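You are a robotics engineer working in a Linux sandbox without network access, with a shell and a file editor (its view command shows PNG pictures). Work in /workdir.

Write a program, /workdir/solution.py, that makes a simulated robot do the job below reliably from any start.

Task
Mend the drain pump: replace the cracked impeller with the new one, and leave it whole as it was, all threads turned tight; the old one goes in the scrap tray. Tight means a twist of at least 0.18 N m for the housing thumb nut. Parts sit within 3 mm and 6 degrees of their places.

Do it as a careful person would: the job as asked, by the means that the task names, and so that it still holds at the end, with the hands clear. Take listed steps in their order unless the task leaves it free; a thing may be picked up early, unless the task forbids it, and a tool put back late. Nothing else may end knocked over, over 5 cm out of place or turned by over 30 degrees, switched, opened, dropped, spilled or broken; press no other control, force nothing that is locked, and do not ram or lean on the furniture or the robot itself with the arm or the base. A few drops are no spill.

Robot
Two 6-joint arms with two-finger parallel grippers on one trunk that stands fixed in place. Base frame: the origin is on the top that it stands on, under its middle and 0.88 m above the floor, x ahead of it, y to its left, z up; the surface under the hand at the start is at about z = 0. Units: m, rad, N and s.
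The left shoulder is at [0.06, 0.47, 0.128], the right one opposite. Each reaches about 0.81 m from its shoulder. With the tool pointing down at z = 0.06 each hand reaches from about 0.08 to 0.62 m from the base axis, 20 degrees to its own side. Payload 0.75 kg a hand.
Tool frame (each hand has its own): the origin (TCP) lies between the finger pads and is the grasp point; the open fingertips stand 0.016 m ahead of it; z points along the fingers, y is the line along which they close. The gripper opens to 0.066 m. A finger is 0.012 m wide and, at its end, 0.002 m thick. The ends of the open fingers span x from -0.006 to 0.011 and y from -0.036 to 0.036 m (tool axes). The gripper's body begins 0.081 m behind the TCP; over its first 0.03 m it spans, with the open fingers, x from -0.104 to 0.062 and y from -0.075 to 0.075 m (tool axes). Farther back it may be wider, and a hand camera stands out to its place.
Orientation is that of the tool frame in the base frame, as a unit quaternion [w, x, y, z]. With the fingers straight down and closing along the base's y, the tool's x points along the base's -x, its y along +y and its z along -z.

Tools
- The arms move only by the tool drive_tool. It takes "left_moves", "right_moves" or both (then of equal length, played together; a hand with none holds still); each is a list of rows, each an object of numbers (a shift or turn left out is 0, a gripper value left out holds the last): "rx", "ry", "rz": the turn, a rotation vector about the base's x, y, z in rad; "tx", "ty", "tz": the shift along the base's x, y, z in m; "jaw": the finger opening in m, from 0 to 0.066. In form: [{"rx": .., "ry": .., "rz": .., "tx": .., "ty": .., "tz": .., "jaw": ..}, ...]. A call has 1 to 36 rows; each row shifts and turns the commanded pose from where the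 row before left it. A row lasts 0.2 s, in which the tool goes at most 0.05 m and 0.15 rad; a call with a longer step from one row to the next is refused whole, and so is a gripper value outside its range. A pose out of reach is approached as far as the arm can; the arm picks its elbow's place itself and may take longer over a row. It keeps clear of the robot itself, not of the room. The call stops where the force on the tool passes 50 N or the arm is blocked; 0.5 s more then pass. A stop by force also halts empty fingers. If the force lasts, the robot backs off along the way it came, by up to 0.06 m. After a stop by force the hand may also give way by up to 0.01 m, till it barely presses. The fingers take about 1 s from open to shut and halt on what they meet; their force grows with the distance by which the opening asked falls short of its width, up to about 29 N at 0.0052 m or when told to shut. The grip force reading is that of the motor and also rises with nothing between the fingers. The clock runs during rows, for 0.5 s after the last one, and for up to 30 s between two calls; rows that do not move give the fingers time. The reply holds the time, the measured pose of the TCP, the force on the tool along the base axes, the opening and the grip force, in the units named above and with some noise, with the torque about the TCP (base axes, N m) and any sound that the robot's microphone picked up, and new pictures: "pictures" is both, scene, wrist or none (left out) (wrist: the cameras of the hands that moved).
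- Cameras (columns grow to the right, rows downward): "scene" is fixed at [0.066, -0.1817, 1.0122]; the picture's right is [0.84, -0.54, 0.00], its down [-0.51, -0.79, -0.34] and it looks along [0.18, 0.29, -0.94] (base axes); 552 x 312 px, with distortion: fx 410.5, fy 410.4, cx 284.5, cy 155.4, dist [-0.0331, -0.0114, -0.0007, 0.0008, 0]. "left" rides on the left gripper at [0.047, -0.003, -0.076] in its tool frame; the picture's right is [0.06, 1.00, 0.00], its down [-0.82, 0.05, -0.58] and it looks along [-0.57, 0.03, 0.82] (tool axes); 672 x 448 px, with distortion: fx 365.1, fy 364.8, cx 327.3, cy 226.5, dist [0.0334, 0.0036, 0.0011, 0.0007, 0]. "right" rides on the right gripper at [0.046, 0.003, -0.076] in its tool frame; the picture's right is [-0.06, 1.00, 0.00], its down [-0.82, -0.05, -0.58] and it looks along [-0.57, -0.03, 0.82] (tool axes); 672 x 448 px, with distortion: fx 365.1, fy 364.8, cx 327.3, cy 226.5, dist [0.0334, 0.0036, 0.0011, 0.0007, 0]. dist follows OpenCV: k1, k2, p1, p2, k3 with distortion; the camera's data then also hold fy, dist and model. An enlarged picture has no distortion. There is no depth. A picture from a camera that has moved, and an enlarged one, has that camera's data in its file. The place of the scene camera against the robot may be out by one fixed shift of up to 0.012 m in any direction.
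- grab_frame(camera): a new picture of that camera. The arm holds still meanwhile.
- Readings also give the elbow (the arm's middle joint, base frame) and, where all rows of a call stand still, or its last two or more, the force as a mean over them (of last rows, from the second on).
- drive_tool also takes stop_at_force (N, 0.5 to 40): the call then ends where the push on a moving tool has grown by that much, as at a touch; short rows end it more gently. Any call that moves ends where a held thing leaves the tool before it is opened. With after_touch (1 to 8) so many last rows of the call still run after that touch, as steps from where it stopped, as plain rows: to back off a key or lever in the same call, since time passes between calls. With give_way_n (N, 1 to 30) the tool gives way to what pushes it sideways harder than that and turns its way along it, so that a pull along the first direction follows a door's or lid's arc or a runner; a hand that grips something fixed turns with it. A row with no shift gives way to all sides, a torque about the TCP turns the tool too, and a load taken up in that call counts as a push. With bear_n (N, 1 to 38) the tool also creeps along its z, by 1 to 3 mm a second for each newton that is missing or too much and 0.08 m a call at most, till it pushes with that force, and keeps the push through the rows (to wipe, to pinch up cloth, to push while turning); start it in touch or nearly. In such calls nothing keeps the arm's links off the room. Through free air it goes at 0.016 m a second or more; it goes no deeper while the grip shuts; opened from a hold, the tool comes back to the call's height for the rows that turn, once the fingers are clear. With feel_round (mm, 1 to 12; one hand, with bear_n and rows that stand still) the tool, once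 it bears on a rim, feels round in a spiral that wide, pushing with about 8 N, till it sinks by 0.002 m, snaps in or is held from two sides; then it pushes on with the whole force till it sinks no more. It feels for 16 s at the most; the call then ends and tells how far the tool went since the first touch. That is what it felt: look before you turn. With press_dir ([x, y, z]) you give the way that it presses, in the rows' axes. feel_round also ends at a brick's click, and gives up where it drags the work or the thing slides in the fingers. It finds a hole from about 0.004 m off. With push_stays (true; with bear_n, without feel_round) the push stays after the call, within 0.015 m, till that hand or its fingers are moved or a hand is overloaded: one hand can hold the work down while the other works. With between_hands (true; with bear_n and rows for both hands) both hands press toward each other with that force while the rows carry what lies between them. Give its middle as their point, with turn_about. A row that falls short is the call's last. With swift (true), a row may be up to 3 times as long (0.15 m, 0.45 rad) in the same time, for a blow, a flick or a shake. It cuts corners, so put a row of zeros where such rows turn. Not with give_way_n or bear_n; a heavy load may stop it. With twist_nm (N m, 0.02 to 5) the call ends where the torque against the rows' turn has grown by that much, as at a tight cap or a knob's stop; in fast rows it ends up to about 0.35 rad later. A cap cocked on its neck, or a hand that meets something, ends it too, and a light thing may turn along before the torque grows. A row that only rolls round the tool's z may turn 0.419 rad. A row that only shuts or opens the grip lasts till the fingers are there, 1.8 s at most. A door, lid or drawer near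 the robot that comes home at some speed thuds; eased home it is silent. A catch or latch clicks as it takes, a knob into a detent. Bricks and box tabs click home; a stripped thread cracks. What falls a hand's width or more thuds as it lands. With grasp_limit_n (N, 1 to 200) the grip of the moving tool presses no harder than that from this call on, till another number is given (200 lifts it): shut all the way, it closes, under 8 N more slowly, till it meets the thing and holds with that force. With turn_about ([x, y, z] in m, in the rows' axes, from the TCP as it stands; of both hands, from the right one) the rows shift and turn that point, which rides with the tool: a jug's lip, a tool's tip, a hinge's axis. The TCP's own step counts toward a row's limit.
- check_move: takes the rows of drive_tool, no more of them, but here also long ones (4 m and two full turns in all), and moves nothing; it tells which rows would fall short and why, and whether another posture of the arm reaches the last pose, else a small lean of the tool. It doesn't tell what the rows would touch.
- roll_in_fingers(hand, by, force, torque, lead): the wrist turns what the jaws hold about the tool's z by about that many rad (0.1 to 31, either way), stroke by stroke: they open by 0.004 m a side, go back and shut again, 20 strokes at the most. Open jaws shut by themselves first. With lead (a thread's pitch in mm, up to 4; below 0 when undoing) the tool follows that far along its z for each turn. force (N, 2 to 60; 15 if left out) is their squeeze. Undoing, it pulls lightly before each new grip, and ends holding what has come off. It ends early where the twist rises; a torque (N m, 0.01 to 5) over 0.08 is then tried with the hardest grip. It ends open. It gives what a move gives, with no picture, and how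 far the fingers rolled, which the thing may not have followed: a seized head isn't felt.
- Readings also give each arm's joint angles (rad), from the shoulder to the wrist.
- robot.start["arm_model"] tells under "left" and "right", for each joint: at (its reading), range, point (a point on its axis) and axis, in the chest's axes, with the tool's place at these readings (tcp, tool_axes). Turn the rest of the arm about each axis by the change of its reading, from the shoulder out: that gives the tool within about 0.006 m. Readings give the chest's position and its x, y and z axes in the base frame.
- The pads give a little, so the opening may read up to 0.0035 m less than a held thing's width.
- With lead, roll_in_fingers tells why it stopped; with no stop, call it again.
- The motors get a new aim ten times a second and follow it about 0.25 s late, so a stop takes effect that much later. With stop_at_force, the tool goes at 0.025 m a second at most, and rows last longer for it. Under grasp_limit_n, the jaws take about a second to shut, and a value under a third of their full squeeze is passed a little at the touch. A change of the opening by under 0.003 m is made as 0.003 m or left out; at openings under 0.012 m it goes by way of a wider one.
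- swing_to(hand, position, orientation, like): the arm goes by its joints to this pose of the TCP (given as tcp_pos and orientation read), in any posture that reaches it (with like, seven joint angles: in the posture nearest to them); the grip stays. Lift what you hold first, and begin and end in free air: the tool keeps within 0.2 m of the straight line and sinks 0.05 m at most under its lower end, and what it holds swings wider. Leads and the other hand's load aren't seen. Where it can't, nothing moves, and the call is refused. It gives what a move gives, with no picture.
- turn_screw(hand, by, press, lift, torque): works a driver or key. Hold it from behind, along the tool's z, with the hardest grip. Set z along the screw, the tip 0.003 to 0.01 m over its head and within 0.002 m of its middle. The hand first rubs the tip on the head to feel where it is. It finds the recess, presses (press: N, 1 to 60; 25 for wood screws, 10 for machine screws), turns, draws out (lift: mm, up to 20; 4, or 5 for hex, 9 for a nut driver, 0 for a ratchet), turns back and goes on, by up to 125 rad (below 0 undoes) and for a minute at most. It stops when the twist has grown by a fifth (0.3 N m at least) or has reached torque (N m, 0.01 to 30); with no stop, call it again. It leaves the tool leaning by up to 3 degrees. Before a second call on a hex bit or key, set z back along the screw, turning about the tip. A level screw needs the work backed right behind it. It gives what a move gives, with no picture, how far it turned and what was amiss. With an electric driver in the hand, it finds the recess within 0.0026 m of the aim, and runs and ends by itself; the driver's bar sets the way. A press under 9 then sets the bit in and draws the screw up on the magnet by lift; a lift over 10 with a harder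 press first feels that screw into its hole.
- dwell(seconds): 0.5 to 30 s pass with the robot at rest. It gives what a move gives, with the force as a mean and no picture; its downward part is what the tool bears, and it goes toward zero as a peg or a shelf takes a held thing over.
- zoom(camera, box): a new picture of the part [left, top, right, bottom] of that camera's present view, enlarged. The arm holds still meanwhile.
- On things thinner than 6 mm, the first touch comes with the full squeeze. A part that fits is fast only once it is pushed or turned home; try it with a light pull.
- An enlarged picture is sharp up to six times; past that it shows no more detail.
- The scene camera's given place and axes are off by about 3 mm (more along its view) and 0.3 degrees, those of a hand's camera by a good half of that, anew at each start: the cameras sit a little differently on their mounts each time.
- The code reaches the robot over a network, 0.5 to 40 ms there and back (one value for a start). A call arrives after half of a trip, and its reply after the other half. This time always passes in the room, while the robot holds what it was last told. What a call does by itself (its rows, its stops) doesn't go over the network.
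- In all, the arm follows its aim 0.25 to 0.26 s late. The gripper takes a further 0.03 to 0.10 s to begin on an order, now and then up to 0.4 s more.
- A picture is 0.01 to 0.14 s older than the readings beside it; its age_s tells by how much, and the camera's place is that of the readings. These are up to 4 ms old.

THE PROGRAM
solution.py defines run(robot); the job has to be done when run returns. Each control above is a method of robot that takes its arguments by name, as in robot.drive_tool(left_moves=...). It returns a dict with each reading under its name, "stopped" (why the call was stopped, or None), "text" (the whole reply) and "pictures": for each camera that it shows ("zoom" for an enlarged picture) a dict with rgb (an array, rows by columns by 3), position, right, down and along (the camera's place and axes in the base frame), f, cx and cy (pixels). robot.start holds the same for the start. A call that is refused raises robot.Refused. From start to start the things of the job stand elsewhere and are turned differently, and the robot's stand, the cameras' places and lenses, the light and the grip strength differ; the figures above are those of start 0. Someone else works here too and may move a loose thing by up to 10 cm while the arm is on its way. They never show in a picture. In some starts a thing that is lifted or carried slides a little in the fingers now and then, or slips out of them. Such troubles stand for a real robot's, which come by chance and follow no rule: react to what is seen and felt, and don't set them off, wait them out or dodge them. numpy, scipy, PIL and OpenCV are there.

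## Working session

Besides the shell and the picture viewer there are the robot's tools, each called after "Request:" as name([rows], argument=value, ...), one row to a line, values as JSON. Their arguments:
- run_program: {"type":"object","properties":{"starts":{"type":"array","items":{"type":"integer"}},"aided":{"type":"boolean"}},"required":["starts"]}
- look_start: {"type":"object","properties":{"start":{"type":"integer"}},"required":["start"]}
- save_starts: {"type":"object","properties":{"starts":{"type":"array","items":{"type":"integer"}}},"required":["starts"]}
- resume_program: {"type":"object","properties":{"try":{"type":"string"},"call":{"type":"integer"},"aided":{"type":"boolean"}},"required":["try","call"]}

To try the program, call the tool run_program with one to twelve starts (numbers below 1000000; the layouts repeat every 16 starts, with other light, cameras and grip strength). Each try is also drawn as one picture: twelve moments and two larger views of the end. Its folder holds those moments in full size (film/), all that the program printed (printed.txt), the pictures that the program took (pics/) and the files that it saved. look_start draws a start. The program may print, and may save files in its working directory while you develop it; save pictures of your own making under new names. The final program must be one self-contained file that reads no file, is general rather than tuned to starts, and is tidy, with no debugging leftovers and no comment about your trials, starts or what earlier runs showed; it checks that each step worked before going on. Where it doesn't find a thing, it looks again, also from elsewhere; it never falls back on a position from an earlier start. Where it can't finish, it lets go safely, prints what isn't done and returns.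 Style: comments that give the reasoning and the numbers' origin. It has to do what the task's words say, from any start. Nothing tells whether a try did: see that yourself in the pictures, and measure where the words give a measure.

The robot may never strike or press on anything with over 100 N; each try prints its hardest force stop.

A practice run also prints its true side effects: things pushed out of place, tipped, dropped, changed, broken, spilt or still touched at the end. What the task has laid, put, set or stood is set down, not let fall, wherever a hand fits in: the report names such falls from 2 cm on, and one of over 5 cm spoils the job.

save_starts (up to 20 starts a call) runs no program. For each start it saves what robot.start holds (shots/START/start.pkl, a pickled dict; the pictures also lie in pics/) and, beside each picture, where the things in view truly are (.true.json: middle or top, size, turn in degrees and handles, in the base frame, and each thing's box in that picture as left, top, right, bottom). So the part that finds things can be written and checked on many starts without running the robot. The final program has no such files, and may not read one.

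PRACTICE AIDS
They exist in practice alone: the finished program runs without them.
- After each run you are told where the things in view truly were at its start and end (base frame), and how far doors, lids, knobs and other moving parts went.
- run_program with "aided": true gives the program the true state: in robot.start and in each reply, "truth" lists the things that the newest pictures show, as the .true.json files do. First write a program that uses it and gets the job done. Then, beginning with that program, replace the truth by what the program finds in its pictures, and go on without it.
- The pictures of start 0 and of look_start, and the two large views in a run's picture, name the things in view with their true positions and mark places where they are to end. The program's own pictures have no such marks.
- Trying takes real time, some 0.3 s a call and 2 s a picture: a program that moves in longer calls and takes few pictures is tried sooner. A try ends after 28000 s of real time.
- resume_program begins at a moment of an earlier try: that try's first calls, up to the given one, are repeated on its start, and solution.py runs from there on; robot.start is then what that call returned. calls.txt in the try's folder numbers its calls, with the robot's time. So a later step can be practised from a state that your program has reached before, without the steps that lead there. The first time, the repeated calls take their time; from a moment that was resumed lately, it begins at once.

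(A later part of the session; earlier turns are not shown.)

```bash
cd /workdir && cat src/d_arm.py src/e_bench.py
```

```text
# ----------------------------------------------------------------------------------------- arms

JOINTS = [0, 1, 3, 4, 5, 6]  # of the seven joint readings, the third is not used
# Shoulder and elbow stick, then slip by 1 to 4 mm at the hand; the wrist joints hardly do. So the
# last millimetres are made by the wrist alone, with the shoulder's lift if the height is off.
WRIST, WRIST_AND_LIFT = [3, 4, 5], [1, 3, 4, 5]
# How far (rad) the command leads each joint while it creeps forward (first row) and backward, with
# the hand 0.37 m from the shoulder, and the change per metre of reach. Each move corrects these.
LEAD = np.array([[4, 3, 0, 1, -6, 6], [-4, -18, -19, -1, -7, -4]]) / 1000
LEAD_PER_REACH = np.array([[0, -25, 0, 0, 0, 0], [0, -95, -25, 0, 0, 0]]) / 1000
ROW_KEYS = ("tx", "ty", "tz", "rx", "ry", "rz")
WIDE_OPEN = 0.066


class Arm:
    """One arm with its gripper and camera. Its moves aim at true poses, not at read ones."""

    def __init__(self, robot, name):
        self.robot, self.name, self.side = robot, name, 1 if name == "left" else -1
        model = robot.start["arm_model"][name]
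        self.axes = unit(np.array(model["axis"], float)[JOINTS])
        self.pivots, self.zero, self.limits = (
            np.array(model[key], float)[JOINTS] for key in ("point", "at", "range"))
        self.tool = pose(Rotation.from_matrix(np.array(model["tool_axes"]).T).as_matrix(), model["tcp"])
        chest = robot.start["chest position"]
        self.pivots, self.tool = self.pivots + chest, shift(*chest) @ self.tool
        self.error = np.zeros(6)  # from the read pose to the true one; see correction
        self.error_at_pump = self.error  # the last error measured on the closed pump
        self.held, self.hold = None, np.eye(4)  # the part in the fingers; its pose in the tool frame
        self.rest = None  # a pose of the hand in which that part can be set down
        self.lead, self.sounds = LEAD.copy(), ""
        self.read(robot.start)
        self.command = self.q + self.leads(self.q).mean(0)  # the joint angles the motors aim at
        self.lens = View(robot.start["pictures"][name])
        self.mount = find_mount(self.lens, inv(self.reading) @ self.lens.T, self.opening)

    # Kinematics

    def forward(self, q):
        """The tool's pose and its Jacobian at these joint angles."""
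        T, axes, pivots = np.eye(4), [], []
        for axis, pivot, angle in zip(self.axes, self.pivots, q - self.zero):
            axes.append(T[:3, :3] @ axis)
            pivots.append(apply(T, pivot))
            T = T @ shift(*pivot) @ turn(*axis * angle) @ shift(*-pivot)
        T = T @ self.tool
        return T, np.c_[np.cross(axes, T[:3, 3] - np.array(pivots)), axes].T

    def solve(self, target, q):
        """The joint angles for a read pose, in the posture of q."""
        for _ in range(40):
            T, J = self.forward(q)
            step = np.linalg.solve(J, between(T, target))
            q = q + step * min(1, 0.3 / (abs(step[:5]).max() + 1e-12))
            if abs(step).max() < 1e-5:
                break
        return np.r_[q[:5], (q[5] + np.pi) % (2 * np.pi) - np.pi]

    def stretch(self, target):
        """The distance from the shoulder to the wrist, which is 0.2 m behind the TCP."""
        return norm(apply(self.as_read(target), -0.2 * UP) - self.pivots[1])

    def reaches(self, target):
        """Whether the arm works well there: elbow bent (straight, it spans 0.606 m), no joint at a stop."""
        if self.stretch(target) > 0.590:
            return False
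        goal = self.as_read(target)
        q = self.solve(goal, self.q)
        return (norm(between(self.forward(q)[0], goal)) < MM
                and (q > self.limits[:, 0] + 0.05).all() and (q < self.limits[:, 1] - 0.05).all())

    def drawn_in(self, target):
        """The pose, moved toward the shoulder at its height as far as is needed to reach it."""
        inward = unit(self.pivots[1, :2] - target[:2, 3])
        for _ in range(200):
            if self.stretch(target) > 0.597:
                target = shift(*inward * MM) @ target
        return target

    # True and read poses

    def correction(self, T):
        """The reading's error near T. Its rotation arises in the arm, so it swings round with it."""
        swing = turn(z=heading(T[:3, 3] - self.pivots[1]))
        return np.r_[self.error[:3], apply(swing, self.error[3:])]

    def as_read(self, target):
        return moved(target, -self.correction(target))

    @property
    def pose(self):
        return moved(self.reading, self.correction(self.reading))

    def is_at(self, true_pose):
        step = between(self.reading, true_pose)
        swing = turn(z=-heading(true_pose[:3, 3] - self.pivots[1]))
        self.error = np.r_[step[:3], apply(swing, step[3:])]

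    def off(self, target):
        """What is left of the way to a pose of the hand, measured at the underside of what it holds."""
        return between(self.pose @ self.hold, target @ self.hold)

    # Motion

    def read(self, reply):
        w, x, y, z = reply[self.name + "_orientation"]
        self.reading = pose(Rotation.from_quat([x, y, z, w]).as_matrix(), reply[self.name + "_tcp_pos"])
        # The pose is read more finely than the joints are.
        self.q = self.solve(self.reading, np.array(reply[self.name + "_joint angles"])[JOINTS])
        self.opening = reply[self.name + "_gripper_width"]
        self.push, self.twist = reply[self.name + "_ft_force"][2], reply[self.name + "_wrist_torque"][2]
        self.sounds += " ".join(line for line in reply["text"].splitlines() if line.startswith("heard"))

    def leads(self, q):
        reach = norm(self.forward(q)[0][:2, 3] - self.pivots[1, :2])
        return self.lead + LEAD_PER_REACH * (reach - 0.37)

    def rows_to(self, command, pace=0.03, spin=0.13, ease=False):
        """Rows that take the motors' aim to these joint angles, the TCP along a straight line."""
        start, first, last = self.command, self.forward(self.command)[0], self.forward(command)[0]
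        line = last[:3, 3] - first[:3, 3]
        way = [self.forward(q)[0] for q in np.linspace(start, command, 5)]
        angle = 4 * max(norm(between(A, B)[3:]) for A, B in zip(way, way[1:]))
        count = int(max(norm(line) / pace, angle / spin)) + 1
        shares = np.cumsum([1] * (count - 1) + ([0.6, 0.3, 0.1] if ease else [1])) / count
        rows, T = [], first
        for share in shares:
            rotation = self.forward(start + share * (command - start))[0][:3, :3]
            # The robot rounds rows to four places; do the same, so as not to lose track of its aim.
            step = between(T, pose(rotation, first[:3, 3] + share * line)).round(4)
            rows.append(dict(zip(ROW_KEYS, step.tolist())))
            T = moved(T, step)
        self.command = self.solve(T, command)
        return rows

    def drive(self, rows):
        for first in range(0, len(rows), 36):
            reply = self.robot.drive_tool(**{self.name + "_moves": rows[first:first + 36]})
            self.read(reply)
            if reply["stopped"]:
                self.read(self.robot.dwell(seconds=1))  # fingers that have lost their hold shut
            lost = self.held and self.opening < self.held.width - 8 * MM
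            if reply["stopped"] or lost:
                self.command = self.q + self.leads(self.q).mean(0)
                why = f"the {self.held.name} slipped out" if lost else f"a stop ({reply['stopped']})"
                if lost:
                    self.held.lost = True
                    self.forget_held()
                raise Setback(why)

    def go(self, target, joints=None, pace=0.03, jaw=None, touching=False):
        """Move to a true pose in one go, leading each joint by what its friction takes.

        With joints, only these move, and the tilt that comes of it is let be.
        """
        goal = self.as_read(self.drawn_in(target))
        before, J = self.q, self.forward(self.q)[1]
        if joints is None:
            way = between(self.reading, goal)
            q = self.solve(goal, before)
            first, last = (np.linalg.solve(j, way) for j in (J, self.forward(q)[1]))
            first[5] = last[5] = q[5] - before[5]  # the roll may take the long way round
        else:
            way = between(self.reading @ self.hold, goal @ self.hold)
            J[:3] += np.cross(J[3:].T, self.reading[:3, :3] @ self.hold[:3, 3]).T
            kept = [0, 1, 5] if joints == WRIST else [0, 1, 2, 5]
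            first = last = np.zeros(6)
            last[joints] = np.linalg.solve(J[np.ix_(kept, joints)], way[kept])
            q = before + last

        def led(angles, motion):
            forward, backward = self.leads(angles)
            return angles + (forward + backward + (forward - backward) * np.clip(motion / 0.002, -1, 1)) / 2

        rows = self.rows_to(led(before, first))
        rows += self.rows_to(led(q, last), pace, ease=abs(q - before).max() > 0.02)
        if jaw and not self.held:
            rows[0]["jaw"] = jaw
        self.drive(rows)
        if not touching:
            gain = np.where(abs(self.q - before) < 0.002, 0.7, 0.4)  # more for a joint that stuck
            share = np.where([last > 0, last < 0], 1, 0.2) * (abs(last) > 0.003)
            share[:, 3:5] = 1  # these two have next to no play, so both directions are as one
            self.lead += gain * share * np.clip(q - self.q, -0.01, 0.01)

    def steer(self, aim, tolerance, tries=8):
        """Move until the hand is within tolerance of the pose that aim() gives after each move."""
        target = aim()
        for _ in range(tries):
            off = abs(self.off(target))
            sideways, level = norm(off[:2]), norm(off[3:5]) < 1.5 * DEG
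            at_height = off[2] < max(tolerance, 1.5 * MM)
            if sideways < tolerance and at_height and level and off[5] < 15 * tolerance:
                return
            if sideways > 4 * MM or off[2] > 5 * MM or not level:
                self.go(target)
            else:
                self.go(target, WRIST if at_height else WRIST_AND_LIFT)
            target = aim()
        if norm(self.off(target)[:3]) > 4 * MM + tolerance:
            raise Setback("the hand does not get to its place")

    def lower(self, target, joints=None):
        """Sink toward a pose in short steps. Tells whether something stopped the hand above it.

        Friction alone can hold up a short step, or read as a push; a touch does both.
        """
        step = 3 * MM
        for _ in range(40):
            left = -self.off(target)[2]
            if left < MM:
                return False
            self.go(shift(z=left - step) @ target, joints, pace=3 * MM, touching=True)
            stuck = left + self.off(target)[2] < 0.2 * step
            if stuck and step > 3 * MM and (self.push > 7 or step > 10 * MM):
                return True
            step = step + 2 * MM if stuck else 3 * MM
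        return True

    def pull(self, limit):
        """Raise the hand by 25 mm, off any pin. Give up where it trails its aim by limit (1 mm is 1 N)."""
        start = self.pose
        for rise in np.arange(6 * MM, 25 * MM + limit, 6 * MM):
            self.go(shift(z=rise) @ start, pace=4 * MM, touching=True)
            risen = self.pose[2, 3] - start[2, 3]
            if risen > 22 * MM:
                return True
            if rise - risen > limit:
                break
        self.go(start, touching=True)
        return False

    def slack(self):
        """Rows that take the strain off the joints, so that the hand neither creeps nor lunges."""
        return self.rows_to(self.q + self.leads(self.q).mean(0))

    def roll_to(self, angle):
        """Rows that roll the last joint to this angle; a pure roll may go at 0.419 rad a row."""
        angle = np.clip(angle, *self.limits[5] * 0.995)
        return self.rows_to(np.r_[self.command[:5], angle], spin=0.4)

    def mean_twist(self):
        """The torque about the vertical, from four readings: one alone has 0.03 N m of noise."""
        readings = [self.twist]
        for _ in range(3):
            self.read(self.robot.dwell(seconds=0.5))
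            readings.append(self.twist)
        return np.mean(readings)

    # Gripper and camera

    def grip(self, part):
        self.drive(self.slack() + [{"jaw": 0.0}, {}])
        if abs(self.opening - part.width) > 3.5 * MM:
            self.drive([{"jaw": part.width + 12 * MM}])
            raise Setback(f"the fingers did not close on the {part.name}")
        self.held, self.hold = part, inv(self.pose) @ part.pose

    def release(self):
        self.drive(self.slack())
        if self.held:
            self.forget_held()
        self.drive([{"jaw": min(self.opening + 12 * MM, WIDE_OPEN)}, {}])

    def forget_held(self):
        self.held.pose = self.pose @ self.hold
        self.held, self.hold = None, np.eye(4)

    def look(self, at=None, width=None):
        """A picture from the hand, without the fingers; enlarged to this width round a point, if given."""
        if at is None:
            view = View(self.robot.grab_frame(camera=self.name)["pictures"][self.name])
        else:
            lens = self.lens
            lens.T = self.pose @ self.mount
            half = lens.size / 2 * np.clip(max(width, 0.075) * lens.scale(at) / lens.size[0], 1 / 6, 0.9)
            middle = np.clip(lens.pixels(at), half, lens.size - 1 - half)
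            corners = np.r_[middle - half, middle + half].round().astype(int).tolist()
            view = View(self.robot.zoom(camera=self.name, box=corners)["pictures"]["zoom"])
        view.T = self.pose @ self.mount
        for hull in FINGER_HULLS:
            for corners in on_fingers(hull, self.opening):
                view.cover(apply(self.pose, corners))
        return view


# ---------------------------------------------------------------------------------------- bench

TIPS = np.array([3, 0, 16.3]) * MM  # the middle of the fingers' ends in the tool frame
CELL = 5 * MM
CELLS = np.stack(np.mgrid[0.10:0.55:CELL, -0.40:0.48:CELL], -1)  # the bench within the arms' reach


def hand_at(point, yaw=0.0, lean=0.0):
    """The hand's pose with the fingertips at a point and the camera looking toward yaw."""
    return shift(*point) @ turn(z=yaw) @ turn(y=lean) @ DOWN @ shift(*-TIPS)


def wrapped(angle, period=2 * np.pi):
    return (angle + period / 2) % period - period / 2


class Part:
    """A thing of the job, which looks the same after each turn by period (degrees).

    A part of the pump has a seat in the pump's frame. It is gripped with the fingertips so high over
    its underside (tips), the opening then reads width, and at the pump the hand looks toward facing.
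    """

    def __init__(self, name, model, period, seat=None, tips=None, width=None, facing=None):
        self.name, self.model, self.period = name, model, period * DEG
        self.seat, self.tips, self.width, self.facing = seat, tips, width, facing
        self.corners = np.vstack([prism.hull for prism in model])
        self.radius = norm(self.corners[:, :2], axis=1).max()
        self.pose = None  # where it was last seen
        self.fitted = self.lost = False  # whether it is on the pump; whether it has left its pose

    def middle(self, T):
        return apply(T, (self.corners.min(0) + self.corners.max(0)) / 2)

    def turns(self, grain):
        """Turns about its axis through one period, in steps that move its rim by about grain."""
        count = int(np.ceil(self.period * self.radius / grain))
        return [turn(z=wrapped(self.period * k / count, self.period)) for k in range(count)]


class Bench:
    """The two arms, and what they have seen of the things on the bench."""

    def __init__(self, robot):
        self.arms = self.left, self.right = Arm(robot, "left"), Arm(robot, "right")
        self.busy = self.right  # the arm that is over the bench
        # The fingers pass between a nut and the housing only while they close along the pump's x;
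        # from the outer side, the camera has the whole pump in view. The housing is held so that
        # both of its ears and, past them, two opposite corners of the plate are in view.
        self.nuts = [Part(f"{name} thumb nut", NUT, 20, shift(0, side * STUD_Y, 7 * MM),
                          6 * MM, 24 * MM, -side * 90 * DEG)
                     for name, side in (("left", 1), ("right", -1))]
        self.housing = Part("housing", HOUSING, 360, np.eye(4), 42 * MM, 31 * MM, 18 * DEG)
        self.old, self.new = (Part(f"{name} impeller", IMPELLER, 60, shift(z=7 * MM), 16 * MM, 12 * MM)
                              for name in ("cracked", "new"))
        self.parts = [*self.nuts, self.housing, self.old, self.new]
        for part in self.parts:
            part.fitted = part is not self.new
        self.pump, self.tray = Part("pump", self.pump_model(), 360), Part("scrap tray", TRAY, 180)
        self.board = 0.008  # the height of the work board, to 0.01 m until the pump is found
        self.bare = np.zeros(CELLS.shape[:2], bool)

    def pump_model(self):
        """The pump as it stands. Nuts and impellers turn, so they only hide what is behind them."""
        model = MOTOR + HOUSING * self.housing.fitted
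        return model + [cylinder(part.radius / MM + 0.5, 0, 21, "").placed(part.seat)
                        for part in self.parts if part.fitted and part is not self.housing]

    def on_pump(self, part, T):
        """Whether a part at this pose is on its pin, high or low."""
        local = inv(self.pump.pose @ part.seat) @ T
        return norm(local[:2, 3]) < 5 * MM and abs(local[2, 3]) < 20 * MM

    def pump_hand(self, arm, part, T, lean=0.0):
        facing = -arm.side * 90 * DEG if part.facing is None else part.facing
        return hand_at(T[:3, 3] + part.tips * UP, heading(self.pump.pose[:, 0]) + facing, lean)

    # Moving about

    def rise(self, arm):
        """Go straight up to where the hand and its load clear the pump, which is 0.144 m high."""
        missing = self.board + 0.19 - arm.pose[2, 3]
        if missing > 0.07:  # far out, the arm has to draw in as it rises; not so near the bench
            arm.go(shift(z=0.05) @ arm.pose)
            missing = self.board + 0.19 - arm.pose[2, 3]
        if missing > 5 * MM:
            arm.go(shift(z=missing) @ arm.pose)

    def withdraw(self, arm):
        self.rise(arm)
        arm.go(hand_at((0.27, 0.38 * arm.side, 0.22)))

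    def travel(self, arm, target, jaw=None):
        """Go to a pose over the top of all things, once the other arm has made way."""
        if self.busy is not arm:
            self.withdraw(self.busy)
            self.busy = arm
        way = between(arm.pose, target)
        if norm(way[:2]) > 15 * MM or norm(way[3:]) > 25 * DEG:
            self.rise(arm)
            if target[2, 3] < self.board + 0.18:
                arm.go(shift(z=self.board + 0.19 - target[2, 3]) @ target, jaw=jaw)
        arm.go(target, jaw=jaw)

    # Looking

    def sight_pump(self, arm):
        """Learn the hand's true pose from how it sees the pump.

        Past a held housing, only the plate's corners show. They tell neither height nor tilt.
        """
        view, model, flat = arm.look(), self.pump_model(), arm.held is self.housing
        for prism in arm.held.model if arm.held else []:
            view.cover(apply(arm.pose @ arm.hold, prism.hull))
        guesses = [self.pump.pose @ turn(z=yaw * DEG) for yaw in range(-6, 7, 2)]
        guesses = [T for _, T in search(view, model, guesses, (10 if flat else 25) * MM, MM)[:2]]
        score, T = fit(view, model, [self.pump.pose] + guesses, flat)
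        if score < GOOD_FIT:
            self.pump.lost = True
            raise Setback("the pump is not clearly seen")
        arm.is_at(self.pump.pose @ inv(T) @ arm.pose)
        if self.housing.fitted:
            arm.error_at_pump = arm.error

    def recognise(self, arm, part, guesses, span):
        """Look closely for a part within span of the guessed poses, and note its pose if it is there."""
        view = arm.look(part.middle(guesses[0]), 3 * (part.radius + span))
        grain = part.radius / 25
        guesses = [T @ spin for T in guesses for spin in part.turns(3 * grain)
                   if abs(heading(spin[:, 0])) < 31 * DEG]
        guesses = [T for _, T in search(view, part.model, guesses, span, grain)[:6]]
        score, T = fit(view, part.model, guesses) if guesses else (0, None)
        if score < GOOD_FIT or abs((T - guesses[0])[2, 3]) > 0.04:  # or a likeness of another size
            return False
        if view.usable(view.pixels(outline(part.model, T, view.T[:3, 3])[0])).mean() < 0.35:
            return False  # a sliver of outline fits almost anywhere
        part.pose, part.lost = T, False
        return True

    def look_round(self, near):
        """Yield an arm and its view from each of the places that overlook the bench, nearest first."""
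        places = [(0.12, 0.06), (0.13, 0.20), (0.18, 0.33), (0.13, -0.12), (0.16, -0.27),
                  (0.29, 0.08), (0.29, 0.20), (0.30, 0.33), (0.28, -0.08), (0.28, -0.24)]
        # The clear part of a view, between the fingers, lies about 0.1 m ahead of the hand.
        for x, y in sorted(places, key=lambda place: norm(near[:2] - place - (0.1, 0))):
            arm = self.left if y > 0 else self.right
            self.travel(arm, hand_at((x, y, 0.26)), WIDE_OPEN)
            view = arm.look()
            seen, plain = view.plain(view.pixels(np.insert(CELLS, 2, self.board, axis=2)))
            self.bare[seen] = plain[seen]
            yield arm, view

    def candidates(self, view, part):
        """The four places in a view that look most like a part."""
        grain = max(part.radius / 20, MM)
        anchors = CELLS[8::16, 8::16].reshape(-1, 2)  # over 8 cm, the outline changes little
        guesses = [shift(x, y, self.board - part.corners[:, 2].min()) @ spin
                   for x, y in anchors for spin in part.turns(5 * grain)]
        guesses = [T for _, T in search(view, part.model, guesses, 45 * MM, grain)[:40]]
        places = []
        for _, T in search(view, part.model, guesses, 10 * MM, grain / 2):
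            if T[0, 3] < CELLS[-1, 0, 0] and all(norm((T - U)[:2, 3]) > part.radius for U in places):
                places.append(T)
        return places[:4]

    def confirm(self, arm, part):
        """Whether what was just seen is neither the part's twin nor a picture on the leaflet.

        A picture stands nearer or farther than its size suggests, so it shifts as the hand moves.
        """
        x, y, _ = place = part.pose[:3, 3]
        part.lost = True
        if any(norm(twin.pose[:3, 3] - place) < 1.5 * part.radius for twin in self.parts
               if twin.model is part.model and twin is not part and twin.pose is not None):
            return False
        self.travel(arm, hand_at((min(x - 0.04, 0.44), y, self.board + 0.18)))
        return self.recognise(arm, part, [part.pose], 20 * MM)

    def find(self, part, near):
        """Search the bench for a thing. Returns the arm that then has it in view."""
        for arm, view in self.look_round(np.asarray(near)):
            for T in self.candidates(view, part):
                # A small part may hang over the board's edge, tilted by up to 30 degrees.
                tilts = [turn(0.45 * np.cos(a), 0.45 * np.sin(a)) for a in np.arange(8) * np.pi / 4]
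                guesses = [T] + [T @ R for R in tilts if part.radius < 30 * MM]
                if self.recognise(arm, part, guesses, 15 * MM) and self.confirm(arm, part):
                    return arm
        raise GiveUp(f"the {part.name} is nowhere to be seen")

    def find_again(self, part):
        """Find a thing that has been moved or dropped. A part may have stayed on its pin."""
        before, arm, part.lost = part.pose, self.busy, True
        if part is self.pump:
            part.model = self.pump_model()
            self.find(part, before[:3, 3])
            part.pose = upright(part.pose)
            part.pose[2, 3] = before[2, 3]
            for other in self.parts:
                if other.fitted and other.pose is not None:
                    other.pose = part.pose @ inv(before) @ other.pose
            return
        seat = self.pump.pose @ part.seat
        if norm((before - seat)[:2, 3]) < 0.03:
            self.travel(arm, shift(z=0.05) @ self.pump_hand(arm, part, seat), WIDE_OPEN)
            self.recognise(arm, part, [shift(z=z * MM) @ seat for z in (0, 8, 16)], 15 * MM)
        part.fitted = not part.lost and self.on_pump(part, part.pose)
        if part.lost:
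            self.find(part, before[:3, 3])

    def find_pump(self):
        """Place the pump in the base frame, from two sightings 0.17 m apart.

        The hand's read position is good to a few millimetres, its read orientation is not. So the
        pump's heading is taken from the line between the two positions.
        """
        self.find(self.pump, near=(0.2, 0.05))
        self.pump.pose = upright(self.pump.pose)
        seen, read = [], []
        for point, yaw in (((-0.09, -0.03, 0.12), 20 * DEG), ((0, 0.11, 0.12), -90 * DEG)):
            self.travel(self.left, self.pump.pose @ hand_at(point, yaw))
            self.sight_pump(self.left)
            hand = inv(self.pump.pose) @ self.left.pose
            seen.append(hand[:3, 3])
            read.append(self.left.reading[:3, 3])
        yaw = heading(read[1] - read[0]) - heading(seen[1] - seen[0])
        self.pump.pose = shift(*np.mean(read, 0)) @ turn(z=yaw) @ shift(*-np.mean(seen, 0))
        self.left.is_at(self.pump.pose @ hand)
        self.board = self.pump.pose[2, 3] - BOARD_DROP
        self.travel(self.right, self.pump.pose @ hand_at((-0.02, -0.12, 0.12), 80 * DEG))
        self.sight_pump(self.right)
        for part in self.parts:
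            if part.fitted:
                part.pose = self.pump.pose @ part.seat
```

```bash
cd /workdir && cat src/f_job.py
```

```text
# ------------------------------------------------------------------------------------------ job

# Points all over the lower side of a hand, in the tool frame: half open fingers, camera and body.
HAND = np.vstack([
    *(np.linspace(finger[0], finger[3:], 8).reshape(-1, 3) for hull in FINGER_HULLS
      for finger in on_fingers(hull, 0.04)),
    *on_fingers(FINGER_HULLS[1], 0.04),
    *(np.mgrid[x0:x1:20, -y:y + 1:25, z:z + 1].reshape(3, -1).T * MM
      for x0, x1, y, z in ((30, 71, 25, -66), (-100, 61, 75, -81)))])
# A nut is turned up to TIGHT (N m). Slippery pads may not get that far; ENOUGH is the 0.18 asked
# for, with a margin of three times the error of its measurement.
TIGHT, ENOUGH = 0.31, 0.26
FREE = 4.5 * MM  # a nut that stands higher over its seat is off its thread, which ends at 5.9 mm
# Where to try a part on its pin: twice as seen, then in rings as wide apart as its play allows.
SEEK = [(radius * MM * np.cos(angle), radius * MM * np.sin(angle))
        for radius, count in ((0, 2), (1.1, 6), (2.2, 10)) for angle in np.arange(count) * 2 * np.pi / count]


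class Repair(Bench):
    """The steps of the job. Each checks its result, and raises Setback if it has to be done again."""

    # Choosing how to hold a part

    def effort(self, arm, part, hand):
        """How awkward a pose of the hand is: far out, turned far, or close to other things."""
        room = min(min(prism.heights(apply(inv(thing.pose) @ hand, HAND)).max(1).min()
                       for prism in (MOTOR if thing is self.pump else thing.model) if prism.solid)
                   for thing in (self.pump, self.tray, *self.parts) if thing is not part and not thing.fitted
                   or thing is self.housing is not part)
        outward = heading(hand[:3, 3] - arm.pivots[1])
        return (10 * max(arm.stretch(hand) - 0.48, 0) + 0.2 * abs(wrapped(heading(-hand[:, 0]) - outward))
                + 100 * max(0.02 - room, 0))

    def plan(self, part, goals):
        """The best arm to take a part to one of these poses, with the hand's pose at either end."""
        def best_hand(arm, lean, places):
            hands = []
            for T in places:
                if self.on_pump(part, T):
                    hand = self.pump_hand(arm, part, T, lean)
                    hands.append((10 * max(arm.stretch(hand) - 0.48, 0), hand))
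                else:
                    spread = 180 if part.period < np.pi else 0
                    for yaw in range(-spread, spread + 1, 20):
                        hand = T @ hand_at((0, 0, part.tips), (part.facing or 0) + yaw * DEG, lean)
                        hands.append((self.effort(arm, part, hand), hand))
            return next((entry for entry in sorted(hands, key=lambda entry: entry[0])
                         if arm.reaches(entry[1]) and arm.reaches(shift(z=0.04) @ entry[1])),
                        (np.inf, None))

        plans = []
        for arm, lean in itertools.product(self.arms, np.array([0, -15, 15, -30, 30]) * DEG):
            (cost, grasp), (more, hand) = (best_hand(arm, lean, p) for p in ([part.pose], goals))
            plans.append((cost + more + 2 * abs(lean), arm, grasp, hand))
        cost, *plan = min(plans, key=lambda entry: entry[0])
        if cost == np.inf:
            raise GiveUp(f"no hand can carry the {part.name} from where it is")
        return plan

    def free_spots(self, part):
        """Poses at which a part can be put aside, with bare, even bench all round it."""
        side = -1 if part is self.nuts[1] else 1
        best = apply(self.pump.pose, (0.06, side * 0.24, 0))
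        for count, _ in enumerate(self.look_round(best)):
            room = cv2.distanceTransform(np.pad(self.bare, 1).astype(np.uint8), cv2.DIST_L2, 5)[1:-1, 1:-1] * CELL
            for thing in (self.pump, self.tray, *self.parts):
                room = np.minimum(room, norm(CELLS - thing.pose[:2, 3], axis=2) - thing.radius)
            spare = room - part.radius
            merit = np.minimum(spare, 0.04) - 0.3 * norm(CELLS - best[:2], axis=2)
            spots = []
            for spot in CELLS[spare > 5 * MM][np.argsort(-merit[spare > 5 * MM])]:
                if len(spots) < 3 and all(norm(spot - other) > 0.05 for other in spots):
                    spots.append(spot)
            if count > 0 and spots:
                return [pose(self.pump.pose[:3, :3], (*spot, self.board)) for spot in spots]
        raise GiveUp(f"there is no room to put the {part.name} aside")

    # Handling

    def track(self, arm, part):
        """Measure where a loose part is now."""
        if not any(self.recognise(arm, part, [part.pose], span) for span in (8 * MM, 40 * MM)):
            part.lost = True
            raise Setback(f"the {part.name} is not where it was")

    def approach(self, arm, part, grasp):
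        """Bring the open fingers round a part, steering by sight."""
        lever = grasp[:3, 3] - apply(part.pose, part.tips * UP)

        def aim(back):
            if part.fitted:
                self.sight_pump(arm)
            else:
                self.track(arm, part)
            return pose(grasp[:3, :3], apply(part.pose, part.tips * UP) + lever) @ shift(z=-back)

        self.travel(arm, grasp @ shift(z=-0.04), part.width + 18 * MM)
        arm.steer(lambda: aim(0.025), 3 * MM)
        arm.steer(lambda: aim(0), MM)

    def sight_held(self, arm):
        """Measure how the part sits in the fingers; it may slide in them at any time."""
        part = arm.held
        if not any(self.recognise(arm, part, [arm.pose @ arm.hold], span) for span in (4 * MM, 15 * MM)):
            raise Setback(f"the {part.name} is not clearly seen in the fingers")
        arm.hold = inv(arm.pose) @ part.pose

    def pick_up(self, part, goals):
        """Lift a part that is to go to one of these poses. Returns the arm and the hand's pose there."""
        arm, grasp, hand = self.plan(part, goals)
        self.approach(arm, part, grasp)
        arm.grip(part)
        arm.rest = arm.pose
        if not arm.pull(30 * MM if part is self.old else 10 * MM):  # the impeller takes up to 20 N
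            raise Setback(f"the {part.name} does not come off")
        if part is self.old and part.fitted:  # the motor stands loose, so see that it has stayed
            error = arm.error
            self.sight_pump(arm)
            if arm.off(arm.rest)[2] > -12 * MM:
                arm.error = error
                raise Setback(f"the motor rises with the {part.name}")
        if part.fitted:
            part.fitted, arm.rest = False, hand
        return arm, hand

    def set_down(self, arm):
        """Set the held part down by touch: it may meet the tray's floor, the board or the table."""
        if norm(arm.off(arm.rest)[:3]) > 20 * MM:
            self.travel(arm, shift(z=20 * MM) @ arm.rest)
        if not arm.lower(shift(z=-30 * MM) @ arm.rest):
            raise Setback(f"the {arm.held.name} meets no ground")
        arm.release()
        arm.go(arm.pose @ shift(z=-0.05))

    def let_go(self):
        """Empty the hand safely after a step has gone wrong."""
        if self.busy.held:
            self.set_down(self.busy)
        else:
            self.busy.release()

    # Turning the nuts

    def reach_nut(self, nut):
        """Bring the fingers of the nearer hand round a nut on its stud."""
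        arm = min(self.arms, key=lambda arm: arm.stretch(self.pump_hand(arm, nut, nut.pose))
                  - 0.06 * arm.side * np.sign(nut.seat[1, 3]))
        self.approach(arm, nut, self.pump_hand(arm, nut, nut.pose))
        return arm

    def gap(self, arm, nut):
        """Centre the hand on a nut's stud, and measure how high the nut stands over its seat."""
        def aim():  # at this height, the fingertips have hold of the knurl all along the thread
            self.sight_pump(arm)
            return self.pump.pose @ hand_at((0, nut.seat[1, 3], 15.5 * MM), nut.facing) @ shift(x=MM)

        arm.steer(aim, 1.3 * MM)
        self.track(arm, nut)
        seat = self.pump.pose @ nut.seat
        nut.pose = upright(pose(nut.pose[:3, :3], (*seat[:2, 3], nut.pose[2, 3])))
        return nut.pose[2, 3] - seat[2, 3]

    def spin(self, arm, nut, way, jaw):
        """Run a nut up (way 1) or down (-1) its thread as far as it goes, and return its gap then.

        The fingers can swing 21 degrees each way without touching the housing, so eight strokes
        make about 0.9 turns, or mm. Two such rounds without headway mark the end.
        """
        gaps = [self.gap(arm, nut)]
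        swing = 21 * DEG * way * np.sign(arm.axes[5, 2])
        while len(gaps) < 3 or way * (gaps[-1] - gaps[-3]) > 0.5 * MM:
            if way < 0 and gaps[-1] < 0.4 * MM:
                break
            rows, middle = arm.slack(), arm.command[5]
            for _ in range(8):
                rows += arm.roll_to(middle - swing) + [{"jaw": jaw}] + arm.roll_to(middle + swing)
                rows += [{}, {"jaw": nut.width + 8 * MM}]
            arm.drive(rows + arm.roll_to(middle))
            gaps.append(self.gap(arm, nut))
        return gaps[-1]

    def torque_stroke(self, arm, nut):
        """One firm stroke in small steps, up to TIGHT at most. Returns the torque that the nut took.

        The torque read is the motor's, so what a step takes with open fingers is subtracted.
        """
        way, middle = -np.sign(arm.axes[5, 2]) * DEG, arm.command[5]
        arm.drive(arm.roll_to(middle - 20 * way) + [{}] + arm.roll_to(middle - 16 * way) + [{}])
        idle = arm.mean_twist()
        arm.drive([{"jaw": nut.width - 5 * MM}])
        for angle in range(-13, 21, 3):
            arm.drive(arm.roll_to(middle + angle * way))
            torque = arm.twist - idle  # read at once: it fades within a second, as the pads creep
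            if torque > TIGHT:
                break
        arm.drive(arm.slack() + [{"jaw": nut.width + 8 * MM}] + arm.roll_to(middle))
        return torque

    # The steps

    def survey(self, _):
        """See that all is at hand before anything is taken apart."""
        self.find_pump()
        self.find(self.tray, apply(self.pump.pose, (0, -0.2, 0)))
        self.find(self.new, apply(self.pump.pose, (0.05, 0.15, 0)))

    def take_off(self, part):
        """Take a nut or the housing off the pump, and put it aside."""
        if not part.fitted:
            return
        if part in self.nuts and self.spin(self.reach_nut(part), part, 1, part.width - 5 * MM) < FREE:
            raise Setback(f"the {part.name} does not come loose")
        arm, _ = self.pick_up(part, self.free_spots(part))
        self.set_down(arm)
        self.track(arm, part)

    def scrap(self, part):
        """Lay a part in the middle of the tray."""
        tray = self.tray
        self.find(tray, tray.pose[:3, 3])
        place = upright(tray.pose) @ shift(z=4 * MM)
        arm, hand = self.pick_up(part, [place])
        self.travel(arm, hand @ shift(x=0.03, z=-0.1))  # from here, the tray's whole rim is in view
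        if not self.recognise(arm, tray, [tray.pose], 0.02):
            self.find(tray, tray.pose[:3, 3])
        arm.rest = shift(*(tray.pose - place)[:2, 3]) @ hand
        self.set_down(arm)
        if not self.in_tray(arm, part):
            part.lost = True
            raise Setback(f"the {part.name} is not in the tray")

    def in_tray(self, arm, part):
        return self.recognise(arm, part, [upright(self.tray.pose) @ shift(z=4 * MM)], 25 * MM)

    def keep_scrapped(self, part):
        """Make sure at the end that a scrapped part is still in the tray."""
        if not self.in_tray(self.find(self.tray, self.tray.pose[:3, 3]), part):
            self.find_again(part)
            self.scrap(part)

    def put_on(self, part):
        """Lower a part over its pin, or pins, until it is home or, if a nut, at its thread."""
        if part.fitted:
            return
        seat, is_nut = self.pump.pose @ part.seat, part in self.nuts
        pin = (SHAFT_TOP if part is self.new else STUD_TOP) - part.seat[2, 3]
        arm, hand = self.pick_up(part, [seat])
        if part is self.housing:
            arm.error = arm.error_at_pump
        self.sight_held(arm)
        yaw = heading((inv(seat) @ hand @ arm.hold)[:, 0])
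        seat = seat @ turn(z=yaw - wrapped(yaw, part.period))

        def over(height, x=0.0, y=0.0):
            return shift(x, y, height) @ seat @ inv(arm.hold)

        def aim(*place):
            self.sight_pump(arm)
            return over(*place)

        def height():
            self.sight_held(arm)
            return -arm.off(aim(0))[2]

        self.travel(arm, over(pin + 25 * MM))
        arm.steer(lambda: aim(pin + 15 * MM), 3 * MM)
        self.sight_held(arm)
        arm.sounds = ""
        for x, y in SEEK:
            arm.steer(lambda: aim(pin + 4 * MM, x, y), (0.8 if is_nut else 0.4) * MM)
            arm.lower(over(pin - 6 * MM, x, y), WRIST_AND_LIFT)
            gap = height()
            if gap < pin - (1.4 if is_nut else 3.5) * MM:  # a nut sinks by 3.3 mm only
                break
            arm.go(over(pin + 5 * MM), touching=True)
        else:
            raise Setback(f"the {part.name} does not go on")
        if not is_nut:
            arm.lower(over(-4 * MM))
            if part is self.new and height() < 4.5 * MM:  # its last 2 mm take up to 28 N
                for depth in np.arange(8, 44, 4) * MM:
                    if "snap" not in arm.sounds and arm.push < 38:
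                        arm.go(over(-depth), touching=True)
            arm.drive(arm.slack())
            gap = height()
            if gap > (1.3 if part is self.new and "snap" not in arm.sounds else 4.5) * MM:
                raise Setback(f"the {part.name} stands {gap / MM:.1f} mm over its seat")
        arm.release()
        part.fitted, part.pose = True, shift(z=gap) @ seat
        arm.go(arm.pose @ shift(z=-0.03))

    def fasten(self, nut):
        """Put a nut on its stud, run it down and turn it tight."""
        self.put_on(nut)
        arm = self.reach_nut(nut)
        gap = self.spin(arm, nut, -1, nut.width - 1.8 * MM)  # so light a grip slips before it can strip
        if gap > FREE:  # it has not caught the thread, and has to be set on anew
            self.take_off(nut)
        if gap > 2.5 * MM:
            raise Setback(f"the {nut.name} does not run down its thread")
        torques = [0.0]
        while min(torques[-2:]) < ENOUGH:  # the second stroke confirms the first, with a new grip
            if len(torques) > 20:
                raise Setback(f"the {nut.name} does not get tight")
            torques.append(self.torque_stroke(arm, nut))
            gap = self.gap(arm, nut)
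        print(f"The {nut.name} is down to {gap / MM:.1f} mm and took {torques[-1]:.2f} N m.")

    def attempt(self, step, part):
        """Do a step. After a setback, empty the hand, find what has gone astray, and start it over."""
        trouble = None
        for _ in range(6):
            try:
                if trouble:
                    self.let_go()
                for thing in (self.pump, part):
                    if thing.lost:
                        self.find_again(thing)
                return step(part)
            except Setback as setback:
                trouble = str(setback)
                print(f"Setback: {trouble}.")
        raise GiveUp(trouble)

    def steps(self):
        """The job, as a list of what to do to which part, and how to say so."""
        return [(self.survey, self.pump, "look over"),
                *((self.take_off, part, "take off") for part in (*self.nuts, self.housing)),
                (self.scrap, self.old, "scrap"),
                *((self.put_on, part, "put on") for part in (self.new, self.housing)),
                *((self.fasten, nut, "fasten") for nut in self.nuts),
                (self.keep_scrapped, self.old, "check the tray for")]


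def run(robot):
    job = Repair(robot)
    to_do = job.steps()
    try:
        while to_do:
            job.attempt(*to_do[0][:2])
            to_do.pop(0)
        print("The pump is mended.")
    except (GiveUp, robot.Refused) as why:
        print(f"Given up: {why}. Not done:", "; ".join(f"{verb} the {part.name}" for _, part, verb in to_do))
    for _ in range(3):
        try:
            job.let_go()
            return job.withdraw(job.busy)
        except (Setback, robot.Refused) as why:
            print(f"The hand is not yet clear: {why}.")
```

```bash
cd /workdir && cat build.py go.py ed.py lg.sh mont.py; ls dev; cat dev/shim.py dev/off.py 2>/dev/null; ls runs | tail -30
```

```text
import sys,glob
s='\n'.join(open(f).read() for f in sorted(glob.glob('/workdir/src/*.py'))).rstrip()+'\n'
open('/workdir/dev/core.py','w').write(s)
if len(sys.argv)>1: s+=open('/workdir/dev/shim.py').read()+open(sys.argv[1]).read()
open('/workdir/solution.py','w').write(s)
compile(s,'solution.py','exec'); print(len(s.splitlines()),'lines')
# usage: go.py run_dir step [new_step [patch]] -> builds solution.py to resume at that checkpoint
import sys,re,subprocess
s=open('/workdir/dev/t_all.py').read()
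if len(sys.argv)>1:
    run,step=sys.argv[1:3]
    n=re.findall(r'\[(\d+) \d+\] ## CHECKPOINT %s '%step,open(f'/workdir/runs/{run}/log.txt').read())[0]
    s=s.replace('STATE=None; FROM=0',f'STATE="/workdir/runs/{run}/state_{n}.pkl"; FROM={sys.argv[3] if len(sys.argv)>3 else step}'); print('call',n)
    if len(sys.argv)>4: s=s.replace('#PATCH',sys.argv[4])
open('/tmp/t_run.py','w').write(s); subprocess.run(['python3','/workdir/build.py','/tmp/t_run.py'])
def sub(f,a,b,n=1):
    p='/workdir/'+(f if '/' in f else 'src/'+f); s=open(p).read()
    assert s.count(a)>=1 and (n==0 or s.count(a)==n),(f,s.count(a),a[:80])
    open(p,'w').write(s.replace(a,b))
def block(f,start,end,new):
    p='/workdir/'+(f if '/' in f else 'src/'+f); s=open(p).read()
    assert s.count(start)==1,(f,s.count(start),start)
    i=s.index(start); j=s.index(end,i+1) if end else len(s)
    open(p,'w').write(s[:i]+new+s[j:])
#!/bin/bash
# lg.sh run from to [pattern]
awk -F'[][ ]' -v a=$2 -v b=$3 '$2>=a && $2<=b' /workdir/runs/$1/log.txt | grep -E "${4:-.}" | sed -e "s/ | dq.*//" -e "s/ [0-9.]*s$//" -e "s/  */ /g" -e "s/housing thumb //g" | cut -c1-${5:-170}
import sys,cv2,numpy as np,os
# usage: mont.py out cols scale [flip] files...
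out,cols,sc=sys.argv[1],int(sys.argv[2]),float(sys.argv[3]); fs=sys.argv[4:]
flip=fs[0]=='flip'
if flip: fs=fs[1:]
ims=[]
for f in fs:
    i=cv2.imread(f)
    if flip: i=i[::-1,::-1].copy()
    i=cv2.resize(i,None,fx=sc,fy=sc,interpolation=cv2.INTER_AREA if sc<1 else cv2.INTER_CUBIC)
    cv2.putText(i,os.path.basename(f)[:-4],(3,14),0,0.45,(0,255,255),1)
    ims.append(i)
H=max(i.shape[0] for i in ims);W=max(i.shape[1] for i in ims)
rows=(len(ims)+cols-1)//cols
o=np.zeros((rows*H,cols*W,3),np.uint8)
for k,i in enumerate(ims): o[k//cols*H:k//cols*H+i.shape[0],k%cols*W:k%cols*W+i.shape[1]]=i
cv2.imwrite(out,o)
__pycache__
arm.py
core.py
fing.pkl
fing.py
fing2.py
fing3.py
fit0.py
idp.py
lay.py
lib.py
log.txt
nutfit.py
off.py
par.pkl
pf.py
reach.py
shim.py
t_all.py
t_survey.py
top.py
trayfit.py
vis.py

# ======== DEV SHIM ========
import pickle, time, builtins, traceback, functools
np.set_printoptions(suppress=True, linewidth=220, precision=4)
_S = dict(n=0, t=0, truth={}, calls=0, robot=None)
def log(*a):
    with open('log.txt', 'a') as f: builtins.print(f"[{_S['calls']} {_S['t']:.0f}]", *a, file=f)
def print(*a):
    log('PRINT', *a); builtins.print(*a)
def show(x): return f'{(x[:3]*1000).round(1)} {np.degrees(x[3:]).round(1)}'
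def showT(T): return f'{(T[:3,3]*1000).round(1)} yaw {heading(T[:3,0])/DEG:.1f} tilt {tilt(T)/DEG:.1f}'
class _Robot:
    def __init__(s, r): s.r = r; s.start = r.start; s.Refused = r.Refused; s.note(r.start)
    def note(s, r):
        _S['t'] = r.get('time', _S['t'])
        h = ' '.join(l for l in r['text'].splitlines() if l.startswith('heard'))
        if h: log('##', h)
        if r.get('stopped'): log('## STOPPED', r['stopped'])
        if r.get('truth'):
            _S['truth'] = [t for t in r['truth'] if any(k in t['name'] for k in ('impeller', 'nut', 'p housing', 'motor', 'scrap tray'))]
    def __getattr__(s, k):
        f = getattr(s.r, k)
        def g(**kw):
            r = f(**kw); _S['calls'] += 1; s.note(r); return r
        return g
_vi = View.__init__
def _view_init(s, p):
    _vi(s, p); s.pic = p; s.truth = _S['truth']; _S['n'] += 1; s.n = _S['n']
View.__init__ = _view_init
def save_view(v, **extra):
    pic = dict(v.pic); pic['rgb'] = cv2.imencode('.png', np.ascontiguousarray(pic['rgb']))[1]
    pickle.dump(dict(pic=pic, T=v.T, mask=np.packbits(v.mask), truth=v.truth, **extra), open(f'v{v.n:03d}.pkl', 'wb'))
def overlay(v, model, T):
    im = np.clip((v.image / 16) ** 2 - 4, 0, 255).astype(np.uint8)[..., ::-1].copy()
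    im[v.mask == 0] = im[v.mask == 0] * 0.7 + np.array([40, 0, 0])
    if T is not None:
        px, ac = v.across(*outline(model, T, v.T[:3, 3])); ok = v.usable(px)
        if ok.sum():
            off, st = v.nearest_edges(px[ok], ac[ok], 2)
            for p, o, g in zip(px[ok], off, st):
                cv2.circle(im, tuple((p * 16).astype(int).tolist()), 14, (0, 255, 0) if abs(o) < 1 and g > 0 else (0, 0, 255), -1, cv2.LINE_AA, 4)
    return im
_fit = fit
def fit(view, model, guesses, level=False):
    t = time.process_time(); sc, T = _fit(view, model, guesses, level)
    name = {id(NUT): 'nut', id(HOUSING): 'housing', id(IMPELLER): 'imp', id(TRAY): 'tray'}.get(id(model), 'pump')
    log(f'  fit v{view.n:03d} {name} {sc:.2f}', showT(T), 'level' * level, f'{time.process_time()-t:.1f}s')
    save_view(view, name=name, fitT=T, guesses=guesses, score=sc, fitted=[p.fitted for p in _S['job'].parts])
    cv2.imwrite(f'v{view.n:03d}.jpg', overlay(view, model, T))
    return sc, T
def _wrap(cls, name, after=None, before=None):
    f = getattr(cls, name, None)
    if f is None: return
    @functools.wraps(f)
    def g(s, *a, **k):
        pre = before(s, *a, **k) if before else None
        r = f(s, *a, **k)
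        if after: after(s, r, pre, *a, **k)
        return r
    setattr(cls, name, g)
_wrap(Arm, 'go', before=lambda s, target, *a, **k: (s.off(target), s.q),
      after=lambda s, r, pre, target, joints=None, *a, **k: log('   go', s.name[0], joints or '', show(pre[0]), '->', show(s.off(target)), 'F', s.push, 'w', s.opening, '| dq', ((s.q-pre[1])*1e3).round(1), 'c-q', ((s.command-s.q)*1e3).round(1), 'leads', *(s.leads(s.q)*1e3).round(1), 'q', s.q.round(3), 'touch'*k.get('touching',0)))
_wrap(Arm, 'is_at', after=lambda s, *a: log('   err', s.name[0], show(s.error)))
_wrap(Arm, 'look', after=lambda s, v, *a, **k: save_view(v))
def truth(*keys): return [(t['name'], t['centre'], t['yaw'], t['tilt']) for t in _S['truth'] if any(k in t['name'] for k in keys)]
def checkpoint(job, tag):
    for a in job.arms: a.robot = None
    pickle.dump((job.__dict__, _S['calls'], _S['n']), open(f'state_{_S["calls"]}.pkl', 'wb')) if False else None
    st = dict(calls=_S['calls'], n=_S['n'], busy=job.busy.name,
              job={k: v for k, v in job.__dict__.items() if isinstance(v, (float, int, np.ndarray))},
              parts={p.name: {k: v for k, v in p.__dict__.items() if k in ('pose', 'fitted', 'lost')} for p in job.parts + [job.pump, job.tray]},
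              arms={a.name: {k: (v.name if k == 'held' and v else v) for k, v in a.__dict__.items() if k not in ('robot', 'lens')} for a in job.arms},
              lens={a.name: a.lens.pic for a in job.arms})
    pickle.dump(st, open(f'state_{_S["calls"]}.pkl', 'wb'))
    for a in job.arms: a.robot = _S['robot']
    log('## CHECKPOINT', tag)
def begin(robot, cls, state=None):
    _S['robot'] = robot = _Robot(robot)
    if state is None:
        _S['job'] = job = cls(robot); return job
    st = pickle.load(open(state, 'rb'))
    def init(s, robot, name):
        s.__dict__.update(st['arms'][name]); s.robot = robot; s.lens = View(st['lens'][name])
    Arm.__init__ = init
    _S['job'] = job = cls(robot); job.__dict__.update(st['job']); job.busy = getattr(job, st['busy'])
    for p in job.parts + [job.pump, job.tray]:
        p.__dict__.update(st['parts'][p.name])
        for a in job.arms:
            if isinstance(a.held, str) and a.held == p.name: a.held = p
    _S.update(calls=st['calls'], n=st['n'])
    return job
_wrap(Repair, 'gap', after=lambda s, r, pre, arm, part: log('## gap', part.name, round(r/MM, 2), truth(part.name[-7:])))
_wrap(Repair, 'plan', after=lambda s, r, pre, part, *a: log('## plan', part.name, r[0].name, *[f'{(T[:3,3]*1000).round()} yaw {heading(-T[:,0])/DEG:.0f} lean {180-tilt(T)/DEG:.0f} |' for T in r[1:3]]))
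_wrap(Repair, 'sight_held', after=lambda s, r, pre, arm: log('## hold', arm.held.name, showT(DOWN@arm.hold)))
_wrap(Arm, 'lower', after=lambda s, r, pre, target, *a, **k: log('## lower', r, show(s.off(target)), s.push))
_wrap(Repair, 'torque_stroke', before=lambda s, *a: _S.update(tw=[]), after=lambda s, r, pre, arm, part: log('## torque', round(r, 2), _S.pop('tw')))
_wrap(Arm, 'read', after=lambda s, *a: _S['tw'].append((s.twist, round(float((s.command[5] - s.q[5]) / DEG), 1))) if 'tw' in _S else None)
_wrap(Arm, 'grip', after=lambda s, r, pre, part: log('## grip', part.name, s.opening))
import sys; sys.path.insert(0,'/workdir/dev')
exec(open('/workdir/dev/core.py').read())
import pickle,glob,time,re
_src=open('/workdir/dev/shim.py').read()
exec(_src[_src.index('def overlay'):_src.index('_fit = fit')]); exec(_src[_src.index('def show('):_src.index('class _Robot')])
np.set_printoptions(suppress=True,linewidth=200,precision=3)
def lv(run,n=None):
    f=run if n is None else glob.glob(f'/workdir/runs/{run}/v{n:03d}.pkl')[0]
    d=pickle.load(open(f,'rb')); p=dict(d['pic']); p['rgb']=cv2.imdecode(p['rgb'],-1)
    v=View(p); v.T=d['T']; v.mask=np.unpackbits(d['mask'])[:v.mask.size].reshape(v.mask.shape); v.d=d; v.rgb=p['rgb']; v.file=f
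    return v
def views(pat,name,lo=0):
    for f in sorted(glob.glob(f'/workdir/runs/{pat}/v*.pkl')):
        d=pickle.load(open(f,'rb'))
        if d.get('name')==name and d['score']>lo: yield lv(f)
def tune(vs,make,x0,steps,rounds=2):
    x=list(x0); Ts=[v.d['fitT'] for v in vs]
    def ev(x):
        m=make(*x); r=[refine(v,m(v) if callable(m) else m,T,False,(4,3,2,2)) for v,T in zip(vs,Ts)]; return np.mean([a for a,_ in r]),[T for _,T in r]
    best,Ts=ev(x); print('start',best)
    for _ in range(rounds):
        for i,s in enumerate(steps):
            for d in (s,-s):
                while s:
                    y=list(x); y[i]=round(y[i]+d,3); sc,T=ev(y)
                    if sc<=best+1e-4: break
                    x,best,Ts=y,sc,T
        print(x,best)
    return x,Ts
020_start0
020_start10
020_start11
020_start14
020_start15
020_start3
020_start7
020_start9
021_start1
021_start10
021_start2
021_start7
022_start1
022_start10
022_start2
022_start7
023_start2
024_start2
025_start10
025_start16
025_start17
025_start19
025_start20
025_start21
025_start22
025_start27
025_start28
025_start29
025_start30
025_start31
```

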